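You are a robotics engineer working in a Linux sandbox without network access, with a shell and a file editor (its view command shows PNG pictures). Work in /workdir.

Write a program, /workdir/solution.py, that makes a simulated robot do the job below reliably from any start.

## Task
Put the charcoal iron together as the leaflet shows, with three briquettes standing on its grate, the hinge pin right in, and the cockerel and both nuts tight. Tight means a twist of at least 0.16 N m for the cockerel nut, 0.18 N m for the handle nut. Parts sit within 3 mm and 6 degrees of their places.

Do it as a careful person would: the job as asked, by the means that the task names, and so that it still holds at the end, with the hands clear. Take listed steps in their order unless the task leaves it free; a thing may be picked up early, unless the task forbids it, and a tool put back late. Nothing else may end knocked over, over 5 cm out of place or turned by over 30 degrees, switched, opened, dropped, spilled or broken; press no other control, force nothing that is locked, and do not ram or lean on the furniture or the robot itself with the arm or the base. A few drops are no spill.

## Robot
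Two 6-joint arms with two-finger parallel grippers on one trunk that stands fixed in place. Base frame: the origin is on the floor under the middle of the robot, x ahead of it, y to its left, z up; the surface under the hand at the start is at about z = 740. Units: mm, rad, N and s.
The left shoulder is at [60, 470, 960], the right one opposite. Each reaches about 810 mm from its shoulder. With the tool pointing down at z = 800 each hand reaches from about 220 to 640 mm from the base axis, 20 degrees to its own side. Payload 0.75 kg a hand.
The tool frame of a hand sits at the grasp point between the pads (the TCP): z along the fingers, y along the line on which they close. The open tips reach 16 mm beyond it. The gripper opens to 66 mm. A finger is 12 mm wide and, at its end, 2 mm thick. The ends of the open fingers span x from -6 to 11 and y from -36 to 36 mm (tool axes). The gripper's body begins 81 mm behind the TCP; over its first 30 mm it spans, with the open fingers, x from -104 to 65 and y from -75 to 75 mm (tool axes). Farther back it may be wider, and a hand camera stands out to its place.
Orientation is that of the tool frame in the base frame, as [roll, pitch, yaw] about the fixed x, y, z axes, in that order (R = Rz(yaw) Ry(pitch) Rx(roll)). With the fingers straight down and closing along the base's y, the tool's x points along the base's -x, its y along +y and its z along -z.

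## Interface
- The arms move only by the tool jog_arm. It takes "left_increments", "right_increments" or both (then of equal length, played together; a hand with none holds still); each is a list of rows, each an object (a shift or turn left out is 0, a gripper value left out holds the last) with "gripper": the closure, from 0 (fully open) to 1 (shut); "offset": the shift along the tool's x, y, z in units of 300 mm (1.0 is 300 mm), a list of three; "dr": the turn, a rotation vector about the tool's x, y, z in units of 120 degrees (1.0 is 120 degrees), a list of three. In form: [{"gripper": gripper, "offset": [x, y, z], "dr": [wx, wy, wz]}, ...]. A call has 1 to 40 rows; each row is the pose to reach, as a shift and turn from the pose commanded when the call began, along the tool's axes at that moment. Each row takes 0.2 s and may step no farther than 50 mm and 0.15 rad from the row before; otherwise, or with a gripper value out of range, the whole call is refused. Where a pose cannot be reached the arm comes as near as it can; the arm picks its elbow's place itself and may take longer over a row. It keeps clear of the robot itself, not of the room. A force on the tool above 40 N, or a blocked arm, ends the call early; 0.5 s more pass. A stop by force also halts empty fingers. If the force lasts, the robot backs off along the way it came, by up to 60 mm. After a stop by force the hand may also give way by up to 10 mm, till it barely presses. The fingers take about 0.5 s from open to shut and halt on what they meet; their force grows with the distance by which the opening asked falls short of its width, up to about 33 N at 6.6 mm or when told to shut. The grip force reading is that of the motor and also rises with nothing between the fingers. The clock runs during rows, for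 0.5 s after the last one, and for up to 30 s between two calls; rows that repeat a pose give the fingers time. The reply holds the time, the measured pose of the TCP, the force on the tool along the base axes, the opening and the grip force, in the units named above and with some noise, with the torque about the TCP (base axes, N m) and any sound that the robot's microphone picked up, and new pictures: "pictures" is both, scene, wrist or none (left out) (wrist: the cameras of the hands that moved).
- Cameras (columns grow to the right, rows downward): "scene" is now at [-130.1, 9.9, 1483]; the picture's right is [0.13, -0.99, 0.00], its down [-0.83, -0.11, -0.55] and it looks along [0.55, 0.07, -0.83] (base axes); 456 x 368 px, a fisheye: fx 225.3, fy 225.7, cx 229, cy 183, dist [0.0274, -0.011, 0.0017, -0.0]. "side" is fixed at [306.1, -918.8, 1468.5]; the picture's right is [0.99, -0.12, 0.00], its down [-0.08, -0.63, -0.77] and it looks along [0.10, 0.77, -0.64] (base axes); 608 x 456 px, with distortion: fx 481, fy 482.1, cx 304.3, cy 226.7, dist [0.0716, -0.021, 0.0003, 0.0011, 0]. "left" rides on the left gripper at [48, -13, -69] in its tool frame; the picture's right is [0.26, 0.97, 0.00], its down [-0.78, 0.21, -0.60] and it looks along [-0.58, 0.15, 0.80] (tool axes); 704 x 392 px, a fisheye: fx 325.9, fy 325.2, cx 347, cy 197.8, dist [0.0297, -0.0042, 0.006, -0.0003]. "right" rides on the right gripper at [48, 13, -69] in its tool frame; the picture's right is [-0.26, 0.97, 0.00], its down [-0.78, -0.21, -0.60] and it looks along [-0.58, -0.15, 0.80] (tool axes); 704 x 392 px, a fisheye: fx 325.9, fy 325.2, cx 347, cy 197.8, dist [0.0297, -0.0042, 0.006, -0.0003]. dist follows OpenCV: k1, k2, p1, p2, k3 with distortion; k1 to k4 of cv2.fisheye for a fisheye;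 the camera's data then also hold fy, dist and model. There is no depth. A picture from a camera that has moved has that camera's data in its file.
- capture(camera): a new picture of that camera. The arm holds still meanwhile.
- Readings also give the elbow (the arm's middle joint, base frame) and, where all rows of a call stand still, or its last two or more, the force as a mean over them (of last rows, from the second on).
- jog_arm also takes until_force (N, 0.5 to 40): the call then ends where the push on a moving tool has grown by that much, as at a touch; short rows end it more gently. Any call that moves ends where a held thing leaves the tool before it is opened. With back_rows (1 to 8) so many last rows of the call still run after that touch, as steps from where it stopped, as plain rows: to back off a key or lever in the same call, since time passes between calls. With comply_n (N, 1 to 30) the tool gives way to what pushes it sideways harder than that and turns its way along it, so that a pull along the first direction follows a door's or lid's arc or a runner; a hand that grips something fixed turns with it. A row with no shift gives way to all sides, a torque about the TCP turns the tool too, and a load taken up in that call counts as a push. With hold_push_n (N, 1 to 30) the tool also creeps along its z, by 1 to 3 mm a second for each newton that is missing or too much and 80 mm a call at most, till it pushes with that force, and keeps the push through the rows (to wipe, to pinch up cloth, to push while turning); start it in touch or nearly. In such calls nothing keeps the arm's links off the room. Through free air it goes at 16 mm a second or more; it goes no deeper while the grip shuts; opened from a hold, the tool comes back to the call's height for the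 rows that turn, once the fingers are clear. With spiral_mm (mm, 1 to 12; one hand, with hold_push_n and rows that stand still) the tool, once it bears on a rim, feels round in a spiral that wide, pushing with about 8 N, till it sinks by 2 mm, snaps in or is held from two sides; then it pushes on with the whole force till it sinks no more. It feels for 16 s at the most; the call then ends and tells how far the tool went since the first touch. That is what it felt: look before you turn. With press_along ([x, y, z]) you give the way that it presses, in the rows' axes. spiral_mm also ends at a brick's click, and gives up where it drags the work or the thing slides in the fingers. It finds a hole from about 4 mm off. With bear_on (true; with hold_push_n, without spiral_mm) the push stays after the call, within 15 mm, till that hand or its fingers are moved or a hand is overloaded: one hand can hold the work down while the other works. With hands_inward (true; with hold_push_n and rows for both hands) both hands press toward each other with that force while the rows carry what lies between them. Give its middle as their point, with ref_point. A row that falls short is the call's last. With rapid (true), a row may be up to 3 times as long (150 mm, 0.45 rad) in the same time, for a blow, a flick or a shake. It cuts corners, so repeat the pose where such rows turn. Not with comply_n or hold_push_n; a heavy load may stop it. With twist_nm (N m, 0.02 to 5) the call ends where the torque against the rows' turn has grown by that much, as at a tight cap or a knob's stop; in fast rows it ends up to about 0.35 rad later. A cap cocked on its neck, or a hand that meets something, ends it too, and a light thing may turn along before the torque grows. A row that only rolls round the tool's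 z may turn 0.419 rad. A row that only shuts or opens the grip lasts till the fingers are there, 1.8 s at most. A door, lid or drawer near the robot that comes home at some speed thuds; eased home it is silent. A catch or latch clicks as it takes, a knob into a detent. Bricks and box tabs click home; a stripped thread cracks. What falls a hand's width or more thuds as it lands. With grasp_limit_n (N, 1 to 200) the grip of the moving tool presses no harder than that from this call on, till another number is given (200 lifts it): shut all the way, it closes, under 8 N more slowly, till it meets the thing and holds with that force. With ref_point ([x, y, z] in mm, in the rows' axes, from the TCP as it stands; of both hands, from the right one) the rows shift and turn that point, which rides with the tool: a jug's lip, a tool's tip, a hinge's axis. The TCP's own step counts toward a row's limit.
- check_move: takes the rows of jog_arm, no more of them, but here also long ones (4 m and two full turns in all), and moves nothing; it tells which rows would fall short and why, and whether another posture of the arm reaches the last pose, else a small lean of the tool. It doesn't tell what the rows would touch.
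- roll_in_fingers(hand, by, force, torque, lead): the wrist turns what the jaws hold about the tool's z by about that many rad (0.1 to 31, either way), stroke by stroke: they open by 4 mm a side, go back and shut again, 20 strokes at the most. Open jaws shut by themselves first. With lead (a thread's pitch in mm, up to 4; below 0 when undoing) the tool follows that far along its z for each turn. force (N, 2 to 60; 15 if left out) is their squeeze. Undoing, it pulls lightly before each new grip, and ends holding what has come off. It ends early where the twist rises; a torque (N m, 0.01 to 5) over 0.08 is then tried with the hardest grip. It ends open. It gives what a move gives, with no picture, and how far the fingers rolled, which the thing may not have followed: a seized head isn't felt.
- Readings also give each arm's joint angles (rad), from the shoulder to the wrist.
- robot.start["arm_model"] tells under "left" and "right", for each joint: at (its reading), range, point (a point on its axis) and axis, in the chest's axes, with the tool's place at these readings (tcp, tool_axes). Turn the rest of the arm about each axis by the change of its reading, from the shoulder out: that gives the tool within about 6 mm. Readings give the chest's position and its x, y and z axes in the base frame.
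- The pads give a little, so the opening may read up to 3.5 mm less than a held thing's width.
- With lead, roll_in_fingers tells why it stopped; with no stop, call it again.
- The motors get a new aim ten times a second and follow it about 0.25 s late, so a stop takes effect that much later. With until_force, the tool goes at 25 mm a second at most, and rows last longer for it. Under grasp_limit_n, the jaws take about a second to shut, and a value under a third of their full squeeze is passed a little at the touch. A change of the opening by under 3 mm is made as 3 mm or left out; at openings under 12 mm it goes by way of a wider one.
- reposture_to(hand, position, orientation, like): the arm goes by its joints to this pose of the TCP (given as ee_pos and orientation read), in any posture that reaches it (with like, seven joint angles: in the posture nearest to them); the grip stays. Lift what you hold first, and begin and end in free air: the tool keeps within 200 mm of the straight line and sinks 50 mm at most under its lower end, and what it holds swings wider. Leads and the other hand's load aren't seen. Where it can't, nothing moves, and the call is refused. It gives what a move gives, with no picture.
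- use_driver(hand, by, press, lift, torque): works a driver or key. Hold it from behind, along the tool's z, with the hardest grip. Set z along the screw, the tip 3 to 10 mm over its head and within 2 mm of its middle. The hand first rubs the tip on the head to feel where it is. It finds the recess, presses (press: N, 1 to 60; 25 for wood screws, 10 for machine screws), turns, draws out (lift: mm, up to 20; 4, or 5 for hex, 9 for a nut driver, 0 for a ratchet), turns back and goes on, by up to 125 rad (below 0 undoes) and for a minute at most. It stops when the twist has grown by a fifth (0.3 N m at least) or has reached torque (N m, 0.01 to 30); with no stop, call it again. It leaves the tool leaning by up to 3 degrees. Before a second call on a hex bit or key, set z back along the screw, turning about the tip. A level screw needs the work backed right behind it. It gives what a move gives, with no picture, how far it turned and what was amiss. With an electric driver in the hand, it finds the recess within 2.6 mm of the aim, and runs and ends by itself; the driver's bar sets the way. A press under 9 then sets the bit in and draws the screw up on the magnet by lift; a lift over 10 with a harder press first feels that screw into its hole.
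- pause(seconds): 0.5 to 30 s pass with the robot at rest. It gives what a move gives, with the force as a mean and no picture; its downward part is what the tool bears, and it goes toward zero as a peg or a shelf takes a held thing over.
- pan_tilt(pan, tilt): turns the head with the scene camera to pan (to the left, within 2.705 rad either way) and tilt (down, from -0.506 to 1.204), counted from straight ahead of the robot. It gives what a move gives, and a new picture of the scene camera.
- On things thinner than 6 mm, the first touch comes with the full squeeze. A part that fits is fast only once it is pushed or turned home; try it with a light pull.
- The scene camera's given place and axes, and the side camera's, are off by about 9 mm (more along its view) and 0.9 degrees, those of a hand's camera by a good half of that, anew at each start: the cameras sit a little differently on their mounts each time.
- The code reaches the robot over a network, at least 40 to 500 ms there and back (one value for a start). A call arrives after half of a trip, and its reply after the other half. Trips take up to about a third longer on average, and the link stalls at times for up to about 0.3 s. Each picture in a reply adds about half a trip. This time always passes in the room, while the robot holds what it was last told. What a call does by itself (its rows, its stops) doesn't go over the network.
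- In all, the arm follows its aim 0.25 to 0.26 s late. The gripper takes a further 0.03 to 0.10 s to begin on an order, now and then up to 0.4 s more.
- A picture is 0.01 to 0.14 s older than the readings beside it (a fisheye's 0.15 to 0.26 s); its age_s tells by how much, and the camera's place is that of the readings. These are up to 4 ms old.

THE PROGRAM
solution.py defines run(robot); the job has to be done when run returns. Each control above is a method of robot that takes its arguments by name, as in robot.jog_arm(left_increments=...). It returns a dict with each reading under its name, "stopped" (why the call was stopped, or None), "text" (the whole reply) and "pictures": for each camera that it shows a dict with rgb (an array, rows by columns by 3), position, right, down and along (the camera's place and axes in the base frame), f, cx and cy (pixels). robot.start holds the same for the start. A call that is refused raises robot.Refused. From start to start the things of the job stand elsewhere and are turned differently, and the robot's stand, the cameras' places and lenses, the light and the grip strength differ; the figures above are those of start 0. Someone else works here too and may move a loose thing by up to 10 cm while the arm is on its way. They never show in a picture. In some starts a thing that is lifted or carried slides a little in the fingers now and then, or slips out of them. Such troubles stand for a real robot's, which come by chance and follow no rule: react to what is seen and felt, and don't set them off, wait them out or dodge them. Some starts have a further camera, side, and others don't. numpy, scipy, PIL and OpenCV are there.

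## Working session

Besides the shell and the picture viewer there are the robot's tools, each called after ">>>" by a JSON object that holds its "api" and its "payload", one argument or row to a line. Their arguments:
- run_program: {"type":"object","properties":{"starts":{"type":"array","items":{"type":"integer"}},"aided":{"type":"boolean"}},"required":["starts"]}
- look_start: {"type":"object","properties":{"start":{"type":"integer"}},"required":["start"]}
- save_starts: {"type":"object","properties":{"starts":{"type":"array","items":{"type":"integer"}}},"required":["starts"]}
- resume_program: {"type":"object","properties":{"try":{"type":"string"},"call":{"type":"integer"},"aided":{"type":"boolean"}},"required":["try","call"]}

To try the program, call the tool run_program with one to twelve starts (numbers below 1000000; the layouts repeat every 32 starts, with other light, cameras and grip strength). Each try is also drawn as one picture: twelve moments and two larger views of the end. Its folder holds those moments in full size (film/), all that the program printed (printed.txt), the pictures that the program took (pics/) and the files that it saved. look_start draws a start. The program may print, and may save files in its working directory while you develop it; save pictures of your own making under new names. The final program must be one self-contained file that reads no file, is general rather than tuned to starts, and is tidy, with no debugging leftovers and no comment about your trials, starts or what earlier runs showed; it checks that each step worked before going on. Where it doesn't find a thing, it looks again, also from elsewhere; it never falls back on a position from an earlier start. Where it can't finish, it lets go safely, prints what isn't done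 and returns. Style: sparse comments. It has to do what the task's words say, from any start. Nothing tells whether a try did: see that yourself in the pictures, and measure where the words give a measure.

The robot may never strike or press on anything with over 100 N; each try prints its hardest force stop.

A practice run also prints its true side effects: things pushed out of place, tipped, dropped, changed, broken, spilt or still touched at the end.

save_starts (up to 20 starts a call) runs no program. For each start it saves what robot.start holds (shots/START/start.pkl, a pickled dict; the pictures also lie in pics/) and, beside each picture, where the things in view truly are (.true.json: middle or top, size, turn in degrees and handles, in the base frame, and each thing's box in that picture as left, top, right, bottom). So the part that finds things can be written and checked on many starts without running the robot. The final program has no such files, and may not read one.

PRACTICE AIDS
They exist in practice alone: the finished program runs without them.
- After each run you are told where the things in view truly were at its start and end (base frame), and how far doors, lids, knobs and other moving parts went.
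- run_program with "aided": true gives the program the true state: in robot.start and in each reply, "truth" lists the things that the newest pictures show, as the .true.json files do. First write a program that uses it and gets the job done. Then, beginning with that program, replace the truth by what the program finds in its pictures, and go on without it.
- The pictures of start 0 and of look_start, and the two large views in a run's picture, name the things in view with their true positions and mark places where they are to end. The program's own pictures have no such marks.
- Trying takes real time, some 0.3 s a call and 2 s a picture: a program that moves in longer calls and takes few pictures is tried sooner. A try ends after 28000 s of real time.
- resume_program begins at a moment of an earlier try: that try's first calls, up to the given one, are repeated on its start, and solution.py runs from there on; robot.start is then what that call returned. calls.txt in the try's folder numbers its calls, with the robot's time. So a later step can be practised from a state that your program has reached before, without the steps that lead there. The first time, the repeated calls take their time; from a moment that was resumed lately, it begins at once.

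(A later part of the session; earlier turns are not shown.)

```bash
cd /workdir && ls && wc -l src/*.py && cat src/e_arm.py
```

```text
all6.sh
boxfit.py
calls.py
cam.py
dev.py
devtail.py
dry.py
dry0.txt
dry1.txt
dry_all.txt
dw
ed.py
ex0.py
kin.pkl
kin.py
lib.py
mk.sh
models.py
msgs.py
ob.pkl
par.json
pics
plot.py
reach.py
rec.py
runs
sheet.py
shots
show.py
solution.py
speed.py
src
src_v1
src_v2
src_v3
src_v4
src_v5
src_v6
start0
t1.py
t10.py
t11.py
t12.py
t13.py
t14.py
t15.py
t16.py
t17.py
t18.py
t19.py
t2.py
t3.py
t4.py
t5.py
t6.py
t7.py
t8.py
t9.py
t_any.py
truth0.pkl
v
why.py
worlds
x1.py
x2.py
x3.py
   101 src/a_geom.py
   136 src/b_shape.py
   171 src/c_parts.py
   209 src/d_view.py
   232 src/e_arm.py
   316 src/f_world.py
   127 src/g_kinds.py
   245 src/h_shop.py
   288 src/i_plan.py
   175 src/j_hands.py
   484 src/k_job.py
  2484 total


# The arms. Their six joints are the waist, shoulder, elbow, forearm roll, wrist pitch and wrist roll.

LOW = np.array([-1.9, -1.815, 0.035, -3.054, 0.25, -3.054])
HIGH = np.array([1.9, 1.16, 3.1067, 3.054, 2.199, 3.054])
# With these limits the left elbow stays under the shelf on the wall
STOOPED = np.r_[LOW[0], 0.04, LOW[2:]]
PARKED = np.array([0.1, 0.14, 1.35, 0, 1.95, 0])
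UPPER_ARM, CRANK, FOREARM, HAND = np.hypot(300, 59.55), np.arctan2(59.55, 300), 300.0, 199.8
OPEN = 66.0
DOWN = turn(Y, 180)
PAD = shift(3.4, 0, 10)
DRAG = np.array([0.08, 0.2, 0.18, 0.1, 0.13, 0.14]) * DEG


def shoulder(side):
    return np.array([60.0, -470.0 * side, 960.0])


def forward(side, q):
    a = np.moveaxis(np.asarray(q), -1, 0) / DEG
    return (frame(shoulder(side)) @ turn(Z, side * a[0]) @ turn(Y, a[1]) @ shift(59.55, 0, 300) @ turn(Y, a[2] - 90)
            @ shift(FOREARM) @ turn(X, side * a[3]) @ turn(Y, a[4]) @ turn(X, side * a[5]) @ shift(HAND) @ turn(Y, 90))


def span(weight):
    """How far the wrist may go from the shoulder. Farther out, a load makes the joints' friction read as a blow."""
    return UPPER_ARM + FOREARM - 6 - 150 * weight ** 2


def inverse(side, T, weight=0.0):
    """The joints for tool poses, and how far (rad) they are from a limit, negative beyond it."""
    w = T[..., :3, 3] - T[..., :3, 2] * HAND - shoulder(side)
    waist, r = np.arctan2(w[..., 1], w[..., 0]), np.hypot(w[..., 0], w[..., 1])
    spare = span(weight) - norm(w, axis=-1)
    d = np.clip(norm(w, axis=-1), 30, UPPER_ARM + FOREARM - 3)
    rise = np.arctan2(r, w[..., 2])
    upper = rise - np.arccos((UPPER_ARM ** 2 + d * d - FOREARM ** 2) / (2 * UPPER_ARM * d))
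    pitch = np.arctan2(UPPER_ARM * np.cos(upper) - d * np.cos(rise), d * np.sin(rise) - UPPER_ARM * np.sin(upper))
    M = turn(Y, -pitch / DEG) @ turn(Z, -waist / DEG) @ T @ turn(Y, -90)
    q = np.stack([side * waist, upper - CRANK, pitch + np.pi / 2 - upper + CRANK,
                  side * np.arctan2(M[..., 1, 0], -M[..., 2, 0]), np.arccos(np.clip(M[..., 0, 0], -1, 1)),
                  side * np.arctan2(M[..., 0, 1], M[..., 0, 2])], -1)
    return q, np.minimum(np.minimum(q - LOW, HIGH - q).min(-1), spare / 100)


def drawn_in(side, T, weight):
    """Tool poses, shifted level toward the shoulder as far as it takes to keep the arm well bent."""
    w = T[..., :3, 3] - T[..., :3, 2] * HAND - shoulder(side)
    excess = norm(w[..., :2], axis=-1) - np.sqrt(np.maximum((span(weight) - 12) ** 2 - w[..., 2] ** 2, 1))
    return frame(-np.maximum(excess, 0)[..., None] * unit(w * [1, 1, 0])) @ T


def attitude(yaw=0.0, lean=0.0, toward=0.0):
    """A tool that points down, turned by yaw and then leant so that its fingers point toward a heading."""
    return turn(Z, toward) @ turn(Y, -np.asarray(lean)) @ turn(Z, np.asarray(yaw) - toward) @ DOWN


def eased(n):
    t = np.arange(1, n + 1) / n
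    return t - 0.4 * np.sin(2 * np.pi * t) / (2 * np.pi)


class Arm:
    """One arm. Its joints truly stand at the readings plus the offsets, which the filter finds."""

    def __init__(self, robot, name, slot):
        self.robot, self.name, self.side = robot, name, 1 if name == "right" else -1
        self.slot, self.mount_slot = slice(slot, slot + 6), slice(slot + 6, slot + 12)
        self.low = LOW if name == "right" else STOOPED
        self.offsets, self.sense, self.drag = np.zeros(6), np.zeros(6), DRAG.copy()
        self.doubt = np.diag(np.r_[np.zeros(6), 0.3 * DRAG] ** 2)
        self.held, self.width, self.opening, self.halted = None, 0.0, OPEN, False
        self.unlearn()
        self.take(robot.start)
        self.lose_step()
        self.read_at_picture = self.read
        self.mount = inv(self.reading) @ camera_pose(robot.start["pictures"][name])

    def take(self, reply):
        def value(key):
            return np.array(reply[f"{self.name}_{key}"])

        self.reply = reply
        self.reading = frame(value("ee_pos"), Rotation.from_euler("xyz", value("orientation")).as_matrix())
        self.read = inverse(self.side, self.reading)[0]
        self.gap, self.force = float(value("finger_gap")), value("wrist_force")
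        return reply

    @property
    def joints(self):
        return self.read + self.offsets

    @property
    def pose(self):
        return forward(self.side, self.joints)

    @property
    def elbow(self):
        return np.array(self.reply[self.name + "_elbow"])

    @property
    def weight(self):
        return self.held.kind.weight if self.held else 0.0

    @property
    def emptied(self):
        """Whether the fingers have lost what they held."""
        return bool(self.held) and self.gap < min(self.width - 3, 3)

    @property
    def wrist(self):
        """The roll that the tool was last sent to, in degrees."""
        return self.side * self.goal[5] / DEG

    @property
    def goal(self):
        """The joints that the arm was last sent to."""
        return self.target + self.offsets

    def jacobian(self, q):
        return untwist(inv(forward(self.side, q)) @ forward(self.side, q + 1e-5 * np.eye(6))).T / 1e-5

    def solve(self, T, weight=0.0):
        q, slack = inverse(self.side, T, weight)
        return q, np.minimum(slack, np.minimum(q - self.offsets - self.low, HIGH - q + self.offsets).min(-1))

    def lags(self, q):
        """How far the soft joints come to rest from their aims: by weight and, either way, by friction."""
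        reach = norm((carry(forward(self.side, q), -110 * Z) - shoulder(self.side))[..., :2], axis=-1)
        elbow = UPPER_ARM * np.sin(q[..., 1] + CRANK)
        own = np.stack([reach + 0.8 * elbow, reach - elbow], -1) @ np.eye(6)[1:3] * DEG / 600
        load = np.stack([reach, reach - elbow], -1) @ np.eye(6)[1:3] * self.weight * DEG / 400
        return self.sag + own + load, self.drag + abs(own + 0.3 * load) * [0, 0.5, 0.25, 0, 0, 0]

    def play(self, path, opening=None, rest=0, pictures="none", **options):
        """Runs through a path of joints, aiming past them by their lag, and lets the arm rest for some rows."""
        aims, place, targets = [self.aim], self.read, np.asarray(path) - self.offsets
        self.sense = np.zeros(6)
        for self.target, sag, drag in zip(targets, *self.lags(targets)):
            moving = abs(self.target - place) > 0.04 * DEG
            self.sense = np.where(moving, np.sign(self.target - place), self.sense)
            place = np.where(moving, self.target, place)
            aim = np.where(self.sense != 0, self.target - sag + self.sense * drag, aims[-1])
            aim = np.clip(aim, LOW - 0.05 * np.eye(6)[4], HIGH)
            move = untwist(inv(forward(self.side, aims[-1])) @ forward(self.side, aim))
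            aims += list(np.linspace(aims[-1], aim, int(max(norm(move[:3]) / 46, norm(move[3:]) / 0.112)) + 2)[1:])
        while len(aims) > 1:
            T, self.aim, aims = forward(self.side, aims[:23]), aims[:23][-1], aims[22:]
            last = len(aims) < 2
            self.send(inv(T[0]) @ T[1:], opening, rest * last, pictures=pictures if last else "none", **options)
            if self.halted:
                break

    def send(self, moves, opening=None, rest=0, **options):
        rows = [{"offset": (s[:3] / 300).tolist(), "dr": (s[3:] / (120 * DEG)).tolist()} for s in untwist(moves)]
        rows += rows[-1:] * rest
        if opening is not None:
            self.opening = opening
            rows = [dict(row, gripper=1 - opening / OPEN) for row in rows]
        reply = self.take(self.robot.jog_arm(**{self.name + "_increments": rows}, **options))
        self.halted = bool(reply["stopped"]) or "out of reach" in reply["text"]
        if self.halted or {"hold_push_n", "comply_n"} & set(options):
            self.lose_step()
        return reply

    def lose_step(self):
        """A call that ends early or gives way leaves the commanded pose known only roughly."""
        self.target, self.aim, self.in_step = self.read, self.read - self.lags(self.read)[0], False

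    def regain_step(self):
        if self.in_step:
            return
        self.aim = np.clip(self.read - self.lags(self.read)[0], LOW + 0.02, HIGH - 0.02)
        T = forward(self.side, self.aim)
        self.take(self.robot.reposture_to(
            hand=self.name, position=T[:3, 3].tolist(), like=np.insert(self.aim, 2, 0).tolist(),
            orientation=Rotation.from_matrix(T[:3, :3]).as_euler("xyz").tolist()))
        self.target, self.in_step = self.read, True

    def unlearn(self):
        """The sag changes with the posture and the load."""
        self.sag = np.zeros(6)
        self.doubt[:6] = self.doubt[:, :6] = 0
        self.doubt[:6, :6] = np.diag((np.array([0.1, 0.3, 0.35, 0.2, 0.3, 0.2]) * DEG) ** 2)

    def between(self, a, b, step, straight=False):
        """Joints on the way from a to b, near enough to one another to be rows."""
        T = forward(self.side, a + np.outer(np.linspace(0, 1, 11), b - a))
        moves = untwist(inv(T[:-1]) @ T[1:])
        t = eased(int(14 * max(norm(moves[:, :3], axis=1).max() / step, norm(moves[:, 3:], axis=1).max() / 0.105)) + 1)
        if straight and abs(b - a).max() < 1:
            return inverse(self.side, blend(T[0], T[-1], t))[0]
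        return a + np.outer(t, b - a)

    def glide(self, T, step=12, opening=None, rest=2, **options):
        """Moves the tool in a straight line."""
        start = forward(self.side, self.goal)
        move = untwist(inv(start) @ T)
        n = int(max(norm(move[:3]) / step, norm(move[3:]) / 0.08)) + 1
        self.play(self.solve(blend(start, T, np.arange(1, n + 1) / n))[0], opening, rest, **options)

    def roll(self, degrees, pace=23, rest=2, **options):
        """Turns the last joint alone, by so many degrees a row."""
        n = int(abs(degrees) / pace) + 1
        change = self.side * degrees * DEG * np.eye(6)[5]
        self.aim, self.target = self.aim + change, self.target + change
        self.send(turn(Z, degrees * np.arange(1, n + 1) / n), rest=rest, **options)

    def miss(self, point=PAD):
        """How far a point of the tool is from where it was sent, in the robot's axes."""
        return (forward(self.side, self.goal) @ point - self.pose @ point)[:3, 3]

    def tune(self):
        """Learns the joints' sag and drag from where the last move, a free one, has ended."""
        moved = self.sense != 0
        J = self.jacobian(self.joints)
        back = np.linalg.inv(J)
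        noise = back @ spread(0.3, 0.08) @ back.T + np.eye(6) * (0.04 * DEG) ** 2
        H = np.c_[np.eye(6), -np.diag(self.sense)][moved]
        self.doubt[:6, :6] += 0.3 * noise + np.diag((np.array([0, 0.03, 0.03, 0, 0, 0]) * DEG) ** 2)
        gain = np.linalg.solve(H @ self.doubt @ H.T + noise[moved][:, moved], H @ self.doubt).T
        change = gain @ (self.read - self.target)[moved]
        self.sag, self.drag = self.sag + change[:6], np.maximum(self.drag + change[6:], 0)
        self.doubt -= gain @ H @ self.doubt
        self.sense = np.zeros(6)

    def grip(self, opening, **options):
        """Moves the fingers alone."""
        self.opening = opening
        return self.take(self.robot.jog_arm(**{self.name + "_increments": [{"gripper": 1 - opening / OPEN}]}, **options))
```

```bash
cd /workdir && cat src/h_shop.py
```

```text
# Moving the hands among the things, and looking at them

MARGIN = 3  # kept free round the gripper's body, where that can be done


def separation(a, A, pitch, b, B):
    """The gap between shape a at each of the poses A and shape b at B."""
    T = inv(B) @ A
    gap = b.distance(carry(T, a.centre[None])) - a.radius
    near = gap < 25
    if near.any():
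        gap[near] = np.minimum(b.distance(carry(T[near], a.skin(pitch))), a.distance(carry(inv(T[near]), b.corners)))
    return gap


class Shop(World):
    def __init__(self, robot):
        super().__init__(robot)
        self.parked, self.last_view, self.lost, self.margin = set(), None, [], MARGIN

    def gaps(self, arm, tools, opening, load=None, skip=(), leeway=0):
        """The room that a hand and its load have at each pose, by obstacle; None is the table and the walls."""
        parts = [(finger_shape(round(opening)), tools, 5, 0), (palm_shape(arm.side), tools, 14, self.margin)]
        if load:
            parts.append((load.shape, tools @ load.local, 7, 0))
        obstacles = {t: (t.shape, t.pose) for t in self.things if t is not load and t not in skip}
        obstacles.update({shape: (shape, T) for shape, T in [(PLATFORM, np.eye(4)), *self.screens]})
        gaps = {key: np.min([separation(a, A, pitch, *obstacle) - margin for a, A, pitch, margin in parts], 0)
                for key, obstacle in obstacles.items()}
        corners = np.concatenate([carry(A, a.corners) for a, A, *_ in parts], 1)
        gaps[None] = (np.minimum(corners - self.bounds[0], self.bounds[1] - corners) + leeway * Y).min((1, 2))
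        return gaps

    def room(self, *hand, **options):
        return np.min(list(self.gaps(*hand, **options).values()), 0)

    def route(self, arm, end, opening):
        """The joints along a free way up, across and down."""
        def room(path):
            return self.room(arm, forward(arm.side, path), opening, arm.held, leeway=20).min()

        start, step = arm.goal, 32 if arm.held else 42
        ends = forward(arm.side, [start, end])
        first, last = np.minimum([room([start]), room([end])], 4) - 1
        best = -12, None
        for detour in ([], [PARKED]):
            for level in (0, 820, 860, 900, 950, 1000, 1060):
                lifts = np.maximum(level - ends[:, 2, 3], 0)
                raised = drawn_in(arm.side, shift(z=lifts) @ ends, arm.weight)
                raised = arm.solve(np.where(lifts[:, None, None] > 0, raised, ends))[0]
                a, b = (np.clip(q, arm.low + arm.offsets, HIGH + arm.offsets) if abs(q - p).max() < 1.5 else p
                        for q, p in zip(raised, (start, end)))
                corners = [a, *detour, b]
                up, down = arm.between(start, a, step, True), arm.between(b, end, step, True)
                across = np.concatenate([[a], *(arm.between(*leg, step) for leg in zip(corners, corners[1:]))])
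                spare = min(room(up) - first, room(down) - last, room(across) - 15)
                best = max(best, (spare, [*up, *across[1:], *down]), key=lambda option: option[0])
                if spare >= 0:
                    return best[1]
            if best[0] > -5:
                break
        if best[1] is None:
            raise Trouble("no free way for the hand")
        return best[1]

    def go(self, arm, T, opening=None, **options):
        arm.regain_step()
        arm.unlearn()
        arm.play(self.route(arm, arm.solve(T)[0], arm.gap if arm.held else max(arm.opening, opening or 0)), opening, **options)
        self.require_free(arm)

    def other(self, arm):
        return self.arms[arm.side < 0]

    def require_free(self, arm):
        if arm.halted:
            raise Trouble(f"the {arm.name} arm was halted: {arm.reply['stopped'] or 'out of reach'}")

    def park(self, arm):
        if arm not in self.parked:
            self.go(arm, forward(arm.side, PARKED))
            self.parked.add(arm)

    def come_in(self):
        """Brings in the hands that start far out. An upper arm that leans back first turns away from the wall's shelf."""
        for arm in self.arms[::-1]:
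            arm.regain_step()
            leaning = arm.read[1] < min(arm.low[1] - 0.1, 0)
            corners = [arm.goal, *([np.r_[1.05, q[1:]] for q in (arm.goal, PARKED)] if leaning else [PARKED])]
            if leaning or arm.side > 0 or arm.pose[1, 3] > 440:
                arm.play(np.concatenate([arm.between(*leg, 38) for leg in zip(corners, corners[1:])]))
        self.parked.add(self.arms[1])

    def travel(self, arm, T, opening=None):
        """Takes a hand to a pose for a look, with the other one out of the way."""
        self.park(self.other(arm))
        self.parked.discard(arm)
        self.go(arm, T, opening, rest=3, pictures="wrist")

    def snap(self, arm):
        if arm.name not in arm.reply["pictures"]:
            arm.play([arm.goal], rest=2, pictures="wrist")
        moved = abs(arm.read - arm.read_at_picture).sum()
        self.P[arm.slot, arm.slot] += np.eye(6) * (0.08 * DEG) ** 2 * (moved + 0.03)
        self.last_view = self.open_view(arm)
        arm.read_at_picture, arm.reply = arm.read, dict(arm.reply, pictures={})
        return self.last_view

    def look(self, arm, *wanted, only=False):
        """Updates all that shows in a new picture, and tells whether the wanted things are seen in it."""
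        view = self.snap(arm)
        eye = self.camera(view)[:3, 3]
        for thing in sorted(self.things, key=lambda t: norm(t.centre - eye) / t.shape.radius):
            if not only and thing.kind is not LEAFLET and thing not in wanted and thing is not arm.held:
                fit = self.match(view, thing)
                plain = fit.share > 0.7 and fit.count > 70 and thing.parent is None
                thing.misses = 0 if fit.good else thing.misses + plain
        seen = [self.spot(view, thing) for thing in wanted if thing is not arm.held]
        if arm.held:
            seen.append(self.spot(view, arm.held) or arm.held not in wanted)
        for thing in [t for t in self.things if t.misses > 1 and t.kind not in FIXED]:
            self.lose(thing)
        TRACE(self, 'look', view, wanted, seen)
        return all(seen)

    def spot(self, view, thing):
        """Fits a thing that matters now, also if it has shifted somewhat."""
        held = isinstance(thing.parent, Arm)
        self.unsettle(thing, 0.2, 0.4 if held else 0.2)
        before = self.remember()
        near = self.match(view, thing)
        if near.good and near.score > 0.6 and near.doubt < 8:
            return True
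        after = self.remember()
        self.restore(before)
        self.unsettle(thing, 5 if held else 7, 11)
        far = self.match(view, thing)
        if far.good and far.score > max(0 if held else 0.42, near.score * (near.doubt < 20) + 0.08):
            return True
        self.restore(after)
        return near.good and near.score > 0.38

    def lose(self, thing):
        TRACE(self, 'lost', thing)
        if isinstance(thing.parent, Arm):
            thing.parent.held = None
        self.lost.append(thing.centre)
        self.things.remove(thing)
        thing.parent, thing.local = None, shift(z=-1e4)

    def visible(self, view, T, thing):
        """How many pixels of a thing's outline a picture like this one would show from the tool pose T."""
        arm = view.arm
        back = inv(T @ arm.mount)
        others = [(t.shape, T @ t.local if t is arm.held else t.pose) for t in self.things if t is not thing] + self.screens
        others = [(s, back @ U) for s, U in others if overlap(s, back @ U, thing.shape, back @ thing.pose)]
        return 8 * view.edges_of(thing.shape, back @ thing.pose, others, 8).rim.sum()

    def outlooks(self, arm, point, distance, earlier=(), slant=0):
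        """Free tool poses, best first, from which the camera sees a point at a slant, unlike the earlier pictures."""
        yaw, lean, toward, farther = mesh(np.arange(-180, 180, 20), [10, 24, 38], np.arange(0, 360, 45), [1, 1.3, 1.7])
        R = attitude(yaw, lean, toward)
        camera = R @ arm.mount
        sight = camera[:, :3, :3] @ unit(np.array([0, -0.08, 1]))
        T = frame(point - (distance * farther)[:, None] * sight - camera[:, :3, 3], R[:, :3, :3])
        q, slack = arm.solve(T)
        cost = 4 * (1 - np.cos((angle(sight, -Z) - slant) * DEG)) + 1.5 * farther
        cost += 0.25 * norm(q - arm.joints, axis=1) + 0.01 / np.maximum(slack, 0.01)
        for view in earlier:
            cost += 0.6 * np.exp(-norm(q - view.read, axis=1) ** 2 / 0.5) * (view.arm is arm)
            cost += np.exp(-norm((T @ arm.mount - self.camera(view))[:, :3, 3], axis=1) / 60)
        order = [i for i in np.argsort(cost) if slack[i] > 0.1]
        for i in range(0, len(order), 40):
            batch = T[order[i:i + 40]]
            yield from batch[self.room(arm, batch, OPEN, arm.held) > 20]

    def glance(self, point, distance, views, arm=None):
        arm = arm or self.arms[int(point[1] < 0)]
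        T = next(self.outlooks(arm, np.r_[point[:2], TABLE], distance, views), None)
        if T is not None:
            self.travel(arm, T, None if arm.held else OPEN)
            views.append(self.snap(arm))

    def examine(self, thing):
        """Takes a close look at a thing and what is around it."""
        arm = self.arms[int(thing.centre[1] < 0)]
        self.travel(arm, next(self.outlooks(arm, thing.centre, 180), arm.pose), OPEN)
        if not self.look(arm, thing):
            self.lose(thing)

    def missing(self):
        return [kind for family in FAMILIES for kind in family if len(self.all(kind)) < kind.count]

    def survey(self, distance, aside=0):
        """Pictures of the whole table."""
        views = []
        for arm in self.arms:
            for x, y in ((340, 470), (600, 480), (620, 260), (360, 250), (340, 30), (540, -10), (470, 140)):
                self.glance(np.array([x + aside, -arm.side * (y + aside)]), distance, views, arm)
        return views

    def identify(self, views, patience=1):
        for family in FAMILIES:
            self.discover(family, views, patience)
        for shield in self.all(SHIELD):
            if shield.parent is None and shield.centre[2] > TABLE + 13 and not self.all(STAND):
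                self.add(STAND, shift(*shield.centre[:2], TABLE) @ turn(Z, heading(shield.pose[:, 0])), (2, 2, 0.3), (0.2, 0.2, 2))
        TRACE(self, 'identify', views)

    def first_survey(self):
        self.come_in()
        views = self.survey(340)
        for family in FAMILIES[:2]:
            self.discover(family, views)
        self.map_room(views)
        self.identify(views)
        self.identify(views, 2)
        if self.missing():
            self.identify(views + self.survey(250, 40), 2)

    def recover_lost(self):
        """Looks for the things that were not where they had been, first around there."""
        for point in self.lost:
            views = [self.last_view]
            for distance, dx, dy in ((280, 0, 0), (330, 0, 0), (250, 70, 70), (250, -70, -70), (250, 70, -70), (250, -70, 70)):
                if self.missing():
                    self.glance(point[:2] + [dx, dy], distance, views)
                    for thing in self.things:
                        if thing.kind is not LEAFLET:
                            self.match(views[-1], thing)
                    self.identify(views[-3:])
        self.lost = []

    def need(self, kind):
        """A loose thing of this kind."""
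        for attempt in range(3):
            self.recover_lost()
            loose = [t for t in self.all(kind) if not isinstance(t.parent, Thing)]
            if loose:
                return min(loose, key=lambda t: (t.parent is None, norm(t.centre - [350, 0, TABLE])))
            if attempt < 2:
                self.identify(self.survey(300 - 70 * attempt, 60 * attempt - 30), 3)
        raise Trouble(f"the {kind.name} was not found")
```

```bash
cd /workdir && cat src/i_plan.py src/j_hands.py
```

```text
# Planning grips, and where the heavy body is dragged to

LIFTS = shift(z=np.array([0, 12, 30, 55]))
FIRST_LOOK = shift(z=40), shift(z=-65)
BENCH = np.arange(290, 460, 15), np.arange(-210, 151, 15), np.arange(-180, 180, 12)
UNCHECKED = 0.7
BERTH = 110  # nearer to the iron, a loose thing may be hard to get at
RELAY = {COVER: 16, SHIELD: 16, GRATE: 6}  # what it costs to set a part down and take it anew
FOOTING, GYRATION = np.array([95.0, 0, 0]), 65.0


def effort(arm, tools, opening, weight=0.0):
    """What tool poses cost by reach, lean and view, apart from the things around; infinite if impossible."""
    cost = np.full(tools.shape[:-2], np.inf)
    sane = (tools[..., 2, 2] < -0.3) & (abs(tools[..., 2, 1]) < 0.55)
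    T = tools[sane]
    q, slack = arm.solve(T, weight)
    w = opening / 2 + 2
    P = carry(T, [(-1.5, w, 16), (-1.5, -w, 16), (8.4, w, 16), (8.4, -w, 16), (67, 13 * arm.side, -57), (-109, 0, -89),
                  (-109, 0, -150), (-29, 78, -78), (-29, -78, -78), (29, 78, -78), (29, -78, -78)])
    platform = np.maximum(P[..., 0] - 185, P[..., 2] - 835).min(-1)
    clear = np.minimum(P[..., 2].min(-1) - TABLE, platform)
    sight = T[:, 2, :3] @ [-0.45, 0, 0.89]
    cost[sane] = np.where((slack > 0.02) & (clear > 0.3), 0.1 / (abs(slack) + 0.05) + 2 * (1 + T[:, 2, 2])
                          + 0.7 * (1 + sight) + 0.03 * abs(q[:, 5]) + np.maximum(2 - platform / 8, 0), np.inf)
    return cost


def well_held(thing):
    """Whether a held part may go to its seat without being set down and taken anew."""
    slip = untwist(inv(thing.grip.pads) @ thing.local @ thing.pads)
    mm, degrees = (5, 7) if thing.kind in STROKES else (7, 25)
    return thing.kind in RELAY or (thing.fumbles < 2 and norm(slip[:3]) < mm and norm(slip[3:]) < degrees * DEG)


def cheapest_chain(cost, grip_cost, fee, ending):
    """The cheapest places and grips, in turn, from place 0 to an ending, with up to three stops."""
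    after, options, plans = ending, [], []
    for _ in range(4):
        put = (cost + after[:, None]).argmin(0)
        onward = cost + grip_cost + cost[put, np.arange(len(put))] + after[put]
        options.insert(0, (onward.argmin(1), put))
        chain, place = [], 0
        for grips, places in options:
            chain += [(place, grips[place]), (places[grips[place]], grips[place])]
            place = chain[-1][0]
        plans.append((onward[0].min(), chain))
        after = fee + onward.min(1)
    return min(plans, key=lambda plan: plan[0])


def footprint(P):
    """Roughly the distance of points, in the iron's frame, from the body as seen from above."""
    rear = np.where(P[..., 2] > 10, -22, 0)
    return np.maximum(abs(P[..., 1]) - half_width(P[..., 0]), np.maximum(rear - P[..., 0], P[..., 0] - 220))


@lru_cache(None)
def pulls(x, y):
    """How the body slides, step by step, when it is pulled in various directions at a point, and which of these push.

    A grip near the middle can steer it.
    """
    arm = np.array([x, y, 0]) - FOOTING
    middle = norm(arm) < 30
    aside, steer = mesh(np.arange(-180, 180, 15), [-0.0015, 0, 0.0015]) if middle else (np.arange(-105, 106, 15), 0)
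    v = turn(Z, heading(arm) + aside)[:, :3, 0]
    spin = np.outer(steer, Z) if middle else np.cross(arm, v) / GYRATION ** 2
    step = twist(15 * np.c_[v, spin] / norm(v + np.cross(spin, arm), axis=1)[:, None])
    paths = frame(FOOTING) @ np.stack([np.linalg.matrix_power(step, n) for n in range(1, 17)], 1) @ frame(-FOOTING)
    return paths, (steer != 0) if middle else abs(aside) > 90


def spoilt(poses):
    """What it costs to leave the body near poses in which it could not be worked on."""
    x, y, yaw = np.meshgrid(*BENCH, indexing="ij")
    return sum(12 * np.exp(-((x - p[0]) ** 2 + (y - p[1]) ** 2) / 50 ** 2 - (wrap(yaw - heading(T[:, 0])) / 30) ** 2)
               for T in poses for p in [carry(T, FOOTING)])


class Planner(Shop):
    def __init__(self, robot):
        super().__init__(robot)
        self.reserved, self.shunned, self.stuck, self.failures = [], [], [], Counter()

    def loose_things(self):
        return [t for t in self.things if t.parent is None and t.kind not in (*FIXED, BODY, SHIELD) and t not in self.stuck]

    def lidded(self):
        return next((lid for lid in self.all(COVER) if isinstance(lid.parent, Thing)), None)

    def spots(self, thing):
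        """Free poses on the table where a thing could be set down, and what each costs."""
        free = np.uint8(self.inland > 16)
        for P in self.reserved + self.shunned + [carry(t.pose, t.shape.corners) for t in self.things if t is not thing]:
            cv2.fillConvexPoly(free, cv2.convexHull(np.int32(cell_of(P).round())), 0)
        space = np.uint8(np.minimum(CELL * cv2.distanceTransform(free, cv2.DIST_L2, 3), 255))
        places = shift(*mesh(np.arange(280, 640, 30), np.arange(-540, 541, 30)), TABLE)
        places = places[pick(space, cell_of(places[:, :3, 3])) * 255 > 18]
        poses, fees = [], []
        for rank, (rest, period) in enumerate(r for r in thing.kind.rests if carry(r[0], thing.shape.corners)[:, 2].min() < 1):
            T = (places[:, None] @ turn(Z, np.arange(0, period, 30)) @ rest).reshape(-1, 4, 4)
            room = 255 * pick(space, cell_of(carry(T, thing.shape.skin(15)))).min(1)
            poses.append(T[room > 12])
            fees.append(1.5 + (rank > 0) + 8 / room[room > 12] + norm(carry(poses[-1], thing.shape.centre) - thing.centre, axis=1) / 500)
        return np.concatenate(poses), np.concatenate(fees)

    def anywhere(self, thing):
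        """A pose low over a free spot, for a thing that is held so that it cannot be stood on the table."""
        arm = thing.parent
        places = np.unique(carry(self.spots(thing)[0], thing.shape.centre)[:, :2].round(-1), axis=0)
        height = TABLE + 1 + max(16, carry(thing.local, thing.shape.corners)[:, 2].max())
        tools = (shift(*places.T, height)[:, None] @ attitude(np.arange(0, 360, 45))).reshape(-1, 4, 4)
        tools = tools[np.argsort(effort(arm, tools, arm.gap, arm.weight))[:150]]
        gaps = self.gaps(arm, tools, arm.gap + 10, thing)
        return tools[np.minimum(np.min([gap for key, gap in gaps.items() if key], 0), 20).argmax()] @ thing.local

    def hindrance(self, arm, thing, pose, grip, way, skip):
        """What the things around add to the cost of a grip at a pose, and the gaps to them."""
        tool = pose @ grip.T
        tools = way @ tool
        q, slack = arm.solve(tools, thing.kind.weight)
        if slack.min() < 0.01 or abs(np.diff(q, axis=0)).max() > 1.5:
            return np.inf, {}
        if way is LIFTS:
            tools = np.concatenate([tools, [FIRST_LOOK[0] @ tool @ FIRST_LOOK[1]]])
        gaps = {key: gap.min() for key, gap in self.gaps(arm, tools, grip.release, skip=[thing]).items()}
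        least = min(gap + 1.5 * (key is None or key in self.all(BOARD) + self.all(STAND)) + 6 * (key is None) for key, gap in gaps.items() if key not in skip)
        needed = 1.5 if grip in thing.kind.grips else -0.5
        return np.inf if least < needed or gaps[None] < needed - 1.3 else 2.5 * max(1 - least / 10, 0) ** 2 + 0.05 / (slack.min() + 0.05), gaps

    @lru_cache(None)
    def grips(self, kind, arm):
        """The grips in which the hand keeps off the part itself."""
        return [g for g in kind.grips if min(
            separation(shape, g.T[None], 4, kind.shape, np.eye(4))[0] - margin
            for shape, margin in ((finger_shape(g.opening), 0.2), (palm_shape(arm.side), 2))) > 0]

    def within_reach(self, thing):
        return any(np.isfinite(effort(arm, LIFTS[:, None] @ thing.pose @ thing.kind.same @ grip.T, grip.opening).max(0)).any()
                   for arm in self.arms for grip in self.grips(thing.kind, arm))

    def plan(self, thing, goal, way=None, skip=()):
        """The grips and puts that take a thing to its goal or, if no way in is given, aside to wait for that."""
        kind = thing.kind
        holds = [(arm, grip) for arm in self.arms for grip in self.grips(kind, arm)]
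        grip_cost = [grip.cost + self.failures[arm, grip] for arm, grip in holds]
        if thing.parent:
            holds.append((thing.parent, Grip(inv(thing.local), thing.grip.width, thing.grip.final and well_held(thing))))
            grip_cost.append(0)
        for stops in (False, True)[way is None:]:
            spots, fees = self.spots(thing) if stops else (np.zeros((0, 4, 4)), np.zeros(0))
            poses = np.concatenate([[thing.pose, goal], spots])[:, None] @ kind.same
            cost = np.stack([effort(arm, poses @ grip.T, grip.opening, kind.weight) for arm, grip in holds], -1)
            cost[1, :, [not grip.final for _, grip in holds]] = np.inf
            cost, checked = cost + UNCHECKED, {}
            if thing.parent:
                cost[0], cost[0, 0, -1], checked[0, 0, len(holds) - 1] = np.inf, 0, {}
            least, fee = cost.min(1), np.r_[np.inf, np.inf, fees]
            ending = np.r_[np.inf, 0, fees + np.inf]
            if way is None:
                ending = fee + (least + np.minimum(least[1], 2 + RELAY.get(kind, 3)))[:, :len(holds) - bool(thing.parent)].min(1)
            for _ in range(500):
                total, chain = cheapest_chain(least, np.array(grip_cost), fee, ending)
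                chain = [(place, cost[place, :, hold].argmin(), hold) for place, hold in chain]
                fresh = [link for link in chain if link not in checked]
                if total > (40 if stops else 6.5):
                    break
                if not fresh:
                    return [SimpleNamespace(arm=holds[h][0], grip=holds[h][1], same=kind.same[s], pose=poses[p, s],
                                            gaps=checked[p, s, h]) for p, s, h in chain]
                p, s, h = fresh[0]
                extra, checked[p, s, h] = self.hindrance(holds[h][0], thing, poses[p, s], holds[h][1], way if p == 1 else LIFTS, skip)
                cost[p, s, h] += extra - UNCHECKED
                least[p, h] = cost[p, :, h].min()
        return None

    def hemmed_in(self, pose):
        """The loose things near this pose of the body that could not be fetched once the iron has grown."""
        real, found = self.things, []
        for thing in self.loose_things():
            if footprint(carry(inv(pose), thing.centre)) < BERTH:
                step = [s for s in STEPS if s.kind is thing.kind][-1]
                self.things = [t for t in real if t is thing or t.kind in FIXED] + [Thing(BODY, pose, None)]
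                self.things += [Thing(s.kind, pose @ s.seat, None) for s in STEPS[COVER_STEP:step.number]]
                found += [thing] * (self.plan(thing, pose @ step.seat, pose @ step.way @ inv(pose @ step.seat)) is None)
                self.things = real
        return found

    def bench_costs(self, steps):
        """What these steps of the assembly would cost with the body at each pose of a grid."""
        x, y, yaw = mesh(*BENCH)
        poses = shift(x, y, TABLE) @ turn(Z, yaw) @ frame(-FOOTING)
        room, crowd = self.obstruction(poses)
        total = np.where(room > 12, 0.0, np.inf)
        for step in sorted(steps, key=lambda s: s.kind not in (COVER, SHIELD, PIN)):
            kind, live = step.kind, np.isfinite(total)
            built = [(BODY.shape, np.eye(4))] + [(s.kind.shape, s.seat) for s in STEPS[:step.number]]
            things = [t for t in self.all(kind) if t.parent is None]
            costs = []
            for arm in self.arms:
                grips = np.array([g.T for g in self.grips(kind, arm) if g.final])
                pick_up = np.mean([np.minimum(effort(arm, (t.pose @ kind.same)[:, None] @ grips, 30, kind.weight).min(0), 1 + RELAY.get(kind, 3))
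                                   for t in things] or np.zeros((1, len(grips))), 0)
                holds = step.way[0] @ kind.same[::1 + len(kind.same) // 20, None] @ grips
                holds, pick_up = holds.reshape(-1, 4, 4), np.tile(pick_up, len(holds))
                hand = finger_shape(kind.grips[0].release), palm_shape(arm.side)
                use = np.flatnonzero((holds[:, 2, 2] < (-0.9 if kind in (SHORT_SLEEVE, LONG_SLEEVE) else -0.3))
                                     & (np.min([separation(part, holds, 8, *other) for part in hand for other in built], 0) > 1.5))
                use = use[::1 + len(use) // 14]
                tools = poses[live, None, None] @ np.stack([holds[use], step.way[-1] @ inv(step.way[0]) @ holds[use]])
                costs.append((effort(arm, tools, 30, kind.weight).max(1) + pick_up[use]).min(1))
            total[live] += np.min(costs, 0)
        total = (total - min(total.min(), 999)).reshape([len(r) for r in BENCH])
        return total + 0.4 * uniform_filter(np.minimum(total, 20), 3, mode=("nearest", "nearest", "wrap"))

    def obstruction(self, poses):
        """For poses of the body: the room from the table's edge and what must stay, and the loose things too near."""
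        loose, back = self.loose_things(), inv(poses)
        room = 255 * pick(self.inland, cell_of(carry(poses, np.c_[mirrored(STATIONS[::2], WIDTHS[::2]), np.zeros(8)]))).min(-1) + 2
        crowd = np.zeros(room.shape, int)
        for thing in self.things:
            if thing.root.kind is not BODY:
                P = carry(thing.pose, thing.shape.skin(14))
                P = P[P[:, 2] < TABLE + 110]
                P[:, 2] = TABLE + 30 * (thing.kind is not BOARD)
                near = norm((carry(poses, FOOTING) - thing.centre)[..., :2], axis=-1) < thing.shape.radius + 150
                gap = np.full(room.shape, 99.0)
                gap[near] = footprint(carry(back[near], np.unique((P / 8).round(), axis=0) * 8)).min(-1)
                if thing in loose:
                    crowd |= (gap < 20) << loose.index(thing)
                else:
                    room = np.minimum(room, gap)
        return room, crowd

    def drags(self, pose, banned):
        """The single drags of the body from a pose, with their costs and the loose things in their way."""
        found, least = [], min(self.obstruction(pose[None])[0][0] - 1, 12)
        for arm in self.arms:
            best = {}
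            for grip in [LUMP] if self.lidded() else self.grips(BODY, arm):
                if (arm, grip) not in banned and np.isfinite(effort(arm, LIFTS @ pose @ grip.T, grip.opening)).all():
                    best.setdefault(tuple(carry(grip.T, [3.4, 0, 7])[:2].round()), []).append(grip)
            for point, grips in best.items():
                paths, awkward = pose @ pulls(*point)[0], pulls(*point)[1]
                tools = paths @ np.array([g.T for g in grips])[:, None, None]
                q, slack = arm.solve(LIFTS[-1] @ tools)
                jumps = abs(np.diff(q, axis=2, prepend=q[:, :, :1])).max(-1) > 1
                cost = np.maximum.accumulate(np.where(jumps | (slack < 0.02), np.inf, effort(arm, tools, 15)), 2)
                room, crowd = self.obstruction(paths)
                crowd, which = np.bitwise_or.accumulate(crowd, 1), cost.argmin(0)
                cost = cost.min(0) + 1 + 0.03 * np.arange(16) + 0.6 * awkward[:, None]
                found += [SimpleNamespace(arm=arm, grip=grips[which[i, n]], path=paths[i, :n + 1], cost=cost[i, n], crowd=crowd[i, n])
                          for i, n in np.argwhere(np.isfinite(cost) & (np.minimum.accumulate(room, 1) > least))]
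        return found

    def plan_drags(self, pose, bench, banned):
        """The drags, if any, that are worth their cost."""
        x, y, yaw = mesh(*BENCH)
        good = np.argsort(bench.ravel())[:400:2]

        def worth(poses):
            at = np.c_[carry(poses, FOOTING)[:, :2], heading(poses[..., 0])]
            cell = np.int32(((at - [r[0] for r in BENCH]) / [15, 15, 12]).round()) % [999, 999, 30]
            there = np.where((cell < bench.shape).all(1), bench[tuple(np.minimum(cell, np.array(bench.shape) - 1).T)], np.inf)
            way = np.hypot(at[:, :1] - x[good], at[:, 1:2] - y[good]) / 60 + abs(wrap(at[:, 2:] - yaw[good])) / 40
            return there, (bench.ravel()[good] + way).min(1)

        beam = [(0.0, 0, [], pose)]
        best = worth(pose[None])[0][0] - 0.8, []
        for _ in range(4):
            reached = [(cost + d.cost + 1.5 * int(d.crowd & ~crowd).bit_count(), crowd | d.crowd, steps + [d], d.path[-1])
                       for cost, crowd, steps, start in beam if cost + 1.3 < best[0] for d in self.drags(start, banned)]
            if not reached:
                break
            costs, (there, hope) = np.array([r[0] for r in reached]), worth(np.array([r[3] for r in reached]))
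            best = min(best, ((costs + there).min(), reached[(costs + there).argmin()][2]), key=lambda plan: plan[0])
            beam = []
            for i in np.argsort(costs + hope):
                if all(norm((reached[i][3] - other[3])[:2] @ [[0, 200], [0, 0], [0, 0], [1, 1]], axis=0).max() > 50 for other in beam):
                    beam.append(reached[i])
                if len(beam) == 6:
                    break
        if not np.isfinite(best[0]):
            raise Trouble("no way was found to bring the body within reach")
        return best[1]


# Taking parts and putting them down

class Hands(Planner):
    def glide(self, arm, T, step=12, **options):
        arm.regain_step()
        arm.glide(T, step, **options)
        self.require_free(arm)

    def rise(self, arm, height, rest=3, pictures="wrist"):
        arm.regain_step()
        self.glide(arm, shift(z=height) @ forward(arm.side, arm.goal), 11, rest=rest, pictures=pictures)

    def spread_for(self, arm, thing, grip, tool):
        """How wide the fingers may stand round a thing."""
        gaps = self.gaps(arm, LIFTS @ tool, grip.opening, skip=[thing])
        return grip.opening if min(gap.min() for key, gap in gaps.items() if key) > 1.5 else grip.release

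    def reach(self, thing, arm, grip, same):
        """Brings the open fingers round a thing."""
        def aim(height=0):
            return shift(z=height) @ thing.pose @ same @ grip.T

        first = FIRST_LOOK[0] @ aim() @ FIRST_LOOK[1]
        self.failures[arm, grip] += 0.7
        self.travel(arm, first, OPEN if self.room(arm, first[None], OPEN)[0] > 5 else grip.opening)
        if not self.look(arm, thing):
            self.lose(thing.root)
            raise Trouble(f"the {thing.kind.name} is not where it was")
        for height in (28, 12):
            opening = self.spread_for(arm, thing, grip, aim())
            if arm.solve(LIFTS @ aim())[1].min() < 0 or self.room(arm, LIFTS @ aim(), opening, skip=[thing]).min() < -0.8:
                raise Trouble(f"there is no room to grip the {thing.kind.name}")
            arm.tune()
            self.glide(arm, aim(height), 20, opening=opening, rest=3, pictures="wrist")
            if not self.look(arm, thing, only=True) and thing.root.kind is not BODY and self.failures[arm, grip] < 1:
                self.rise(arm, 40, pictures="none")
                raise Trouble(f"the {thing.kind.name} seems to have moved")
        for height in (4, 0):
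            arm.tune()
            self.glide(arm, aim(height), 5)
        TRACE(self, 'reached', arm, arm.miss(grip.pads))
        if norm(arm.miss(grip.pads)) > 3.5:
            self.rise(arm, 30)
            raise Trouble(f"the fingers did not get round the {thing.kind.name}")

    def close(self, arm, kind, grip):
        arm.grip(0, grasp_limit_n=kind.squeeze)
        TRACE(self, 'close', arm, grip)
        if not -4.5 < arm.gap - grip.width < 3:
            arm.grip(max(grip.opening, min(arm.gap + 6, OPEN)))
            self.rise(arm, 30)
            raise Trouble(f"the {kind.name} was not gripped well")

    def grasp(self, thing, arm, grip, same):
        self.reach(thing, arm, grip, same)
        self.close(arm, thing.kind, grip)
        pads = same @ grip.T @ grip.pads
        off = untwist(inv(arm.pose @ grip.pads) @ thing.pose @ pads) * [1, 0, 1, 0, 1, 0]
        play = ((0.7, 0.15, 0.7), (0.5, 1, 0.12)) if thing.kind is COVER else ((0.7, 0.3, 0.7), (1, 2, 1))
        self.put(thing, arm, grip.pads @ twist(off) @ inv(pads), *play)
        arm.held, arm.width, thing.grip, thing.pads, thing.fumbles = thing, arm.gap, grip, pads, 0

    def take(self, thing, link):
        self.grasp(thing, link.arm, link.grip, link.same)
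        self.rise(link.arm, 55)
        self.inspect(link.arm)
        self.failures[link.arm, link.grip] -= 0.7

    def inspect(self, arm, *wanted, only=False):
        """Looks at what the hand holds, and at other things."""
        if arm.emptied:
            raise Trouble(f"the {arm.held.kind.name} slipped out")
        return self.look(arm, *wanted, only=only)

    def bear(self, arm, aim, point, way_out, depths=(1, 3.5, 6, 8.5, 11)):
        """Moves on in small steps till the load bears on something, and tells how far short of the aim that is."""
        short = np.inf
        for depth in depths:
            self.glide(arm, frame(-depth * way_out) @ aim, 4)
            before, short = short, (arm.pose @ point - aim @ point)[:3, 3] @ way_out
            if before - short < 1 and short + depth > 1.8:
                break
        TRACE(self, 'bear', arm, short, arm.miss(point))
        return short

    def let_go(self, arm, opening, way_out):
        """Takes the push off what the hand holds and opens the fingers."""
        push = min(arm.miss() @ way_out + 1, 0)
        self.glide(arm, frame(-push * way_out) @ forward(arm.side, arm.goal), 4, rest=1)
        arm.grip(opening)
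        arm.held = None

    def set_down(self, thing, pose):
        arm = thing.parent

        def aim(height=0):
            return shift(z=height) @ pose @ inv(thing.local)

        self.travel(arm, aim(40))
        self.inspect(arm)
        if min(gap[0] for key, gap in self.gaps(arm, aim()[None], thing.grip.release, thing).items() if key) < -1:
            self.shunned.append(carry(pose, thing.shape.corners))
            raise Trouble(f"the place for the {thing.kind.name} is taken")
        for height in (14, 5):
            arm.tune()
            self.glide(arm, aim(height))
        if abs(self.bear(arm, aim(), PAD, Z)) > 7:
            self.shunned.append(carry(pose, thing.shape.corners))
            self.rise(arm, 50)
            raise Trouble(f"the {thing.kind.name} did not come down on the table")
        rest = frame((arm.pose @ thing.local - pose)[:3, 3] * [1, 1, 0]) @ pose
        self.let_go(arm, self.spread_for(arm, thing, thing.grip, aim()), Z)
        self.put(thing, None, rest, (2, 2, 0.4), (0.3, 0.3, 3))
        self.rise(arm, 50)
        if not self.look(arm, thing):
            self.lose(thing)

    def rake(self, thing):
        """Hooks the nearer end of a long thing with the shut fingers, and swings it toward the arm."""
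        arm = self.arms[int(thing.centre[1] < 0)]
        inward = unit((shoulder(arm.side) - thing.centre) * [1, 1, 0])
        yaw, lean = mesh(range(0, 360, 90), range(15, 48, 4))
        tools = attitude(heading(-inward) + yaw, lean, heading(-inward)) @ shift(-3.4, 0, -16)
        for height in (60, 20, 0):
            along, across = (axis * np.sign(axis @ inward) for axis in thing.pose[:3, :2].T)
            tip = thing.centre + (thing.shape.half[0] - 18) * along - (thing.shape.half[1] + 12) * across - 6 * Z
            ways = frame(tip + [60 * Z, 0 * Z, 55 * across, 55 * across + 50 * Z])[:, None] @ tools
            free = np.min([self.room(arm, T, 0, skip=[thing]) for T in ways], 0) > 2
            best = (free & (arm.solve(ways)[1].min(0) > 0.02)).argmax()
            if not free[best] or arm.solve(ways[:, best])[1].min() < 0.02:
                raise Trouble(f"the {thing.kind.name} is out of reach")
            if height == 60:
                self.travel(arm, ways[0, best], 0)
                self.look(arm, thing)
                tools = tools[best, None]
            else:
                arm.tune()
                self.glide(arm, shift(z=height) @ ways[1, 0])
        self.glide(arm, ways[2, 0], 6)
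        self.glide(arm, frame(-6 * across) @ ways[2, 0])
        self.rise(arm, 50)
        self.lose(thing)

    def drag(self, body, move):
        arm, grip = move.arm, move.grip
        path = inv(body.pose) @ move.path
        top = self.lidded() or body
        self.reach(top, arm, grip, inv(top.pose) @ body.pose)
        self.close(arm, BODY, grip)
        hold = inv(body.pose) @ forward(arm.side, arm.goal)
        tools = np.concatenate([[body.pose], body.pose @ path]) @ hold
        tools = np.concatenate([blend(a, b, [0.5, 1]) for a, b in zip(tools, tools[1:])])
        arm.play(arm.solve(tools)[0], rest=2)
        for _ in range(2):
            TRACE(self, 'drag', arm)
            lag = (tools[-1] - arm.pose)[:3, 3] * [1, 1, 0]
            if not arm.halted and 5 < norm(lag) and norm(arm.miss() + lag) < 75:
                arm.glide(frame(lag) @ forward(arm.side, arm.goal), 7)
        T = arm.pose @ inv(hold)
        point = carry(hold, grip.pads[:3, 3]) * [1, 1, 0]
        T = shift(*carry(T, point)[:2], TABLE) @ turn(Z, heading(T[:, 0])) @ frame(-point)
        self.put(body, None, T, (3, 3, 0.4), (0.2, 0.2, 0.5))
        A = adjoint(frame(point))
        self.P[body.slot, body.slot] += A @ spread(0, (0, 0, 7)) @ A.T
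        arm.glide(T @ hold, 7)
        arm.grip(grip.opening + 6)
        self.rise(arm, 60)
        seen = self.look(arm, top)
        self.travel(arm, next(self.outlooks(arm, top.pose[:3] @ np.r_[FOOTING, 1], 240), arm.pose), OPEN)
        if not self.look(arm, top) and not seen:
            self.lose(body)
        TRACE(self, 'dragged', body, move, T)
        self.failures[arm, grip] -= 0.7
```

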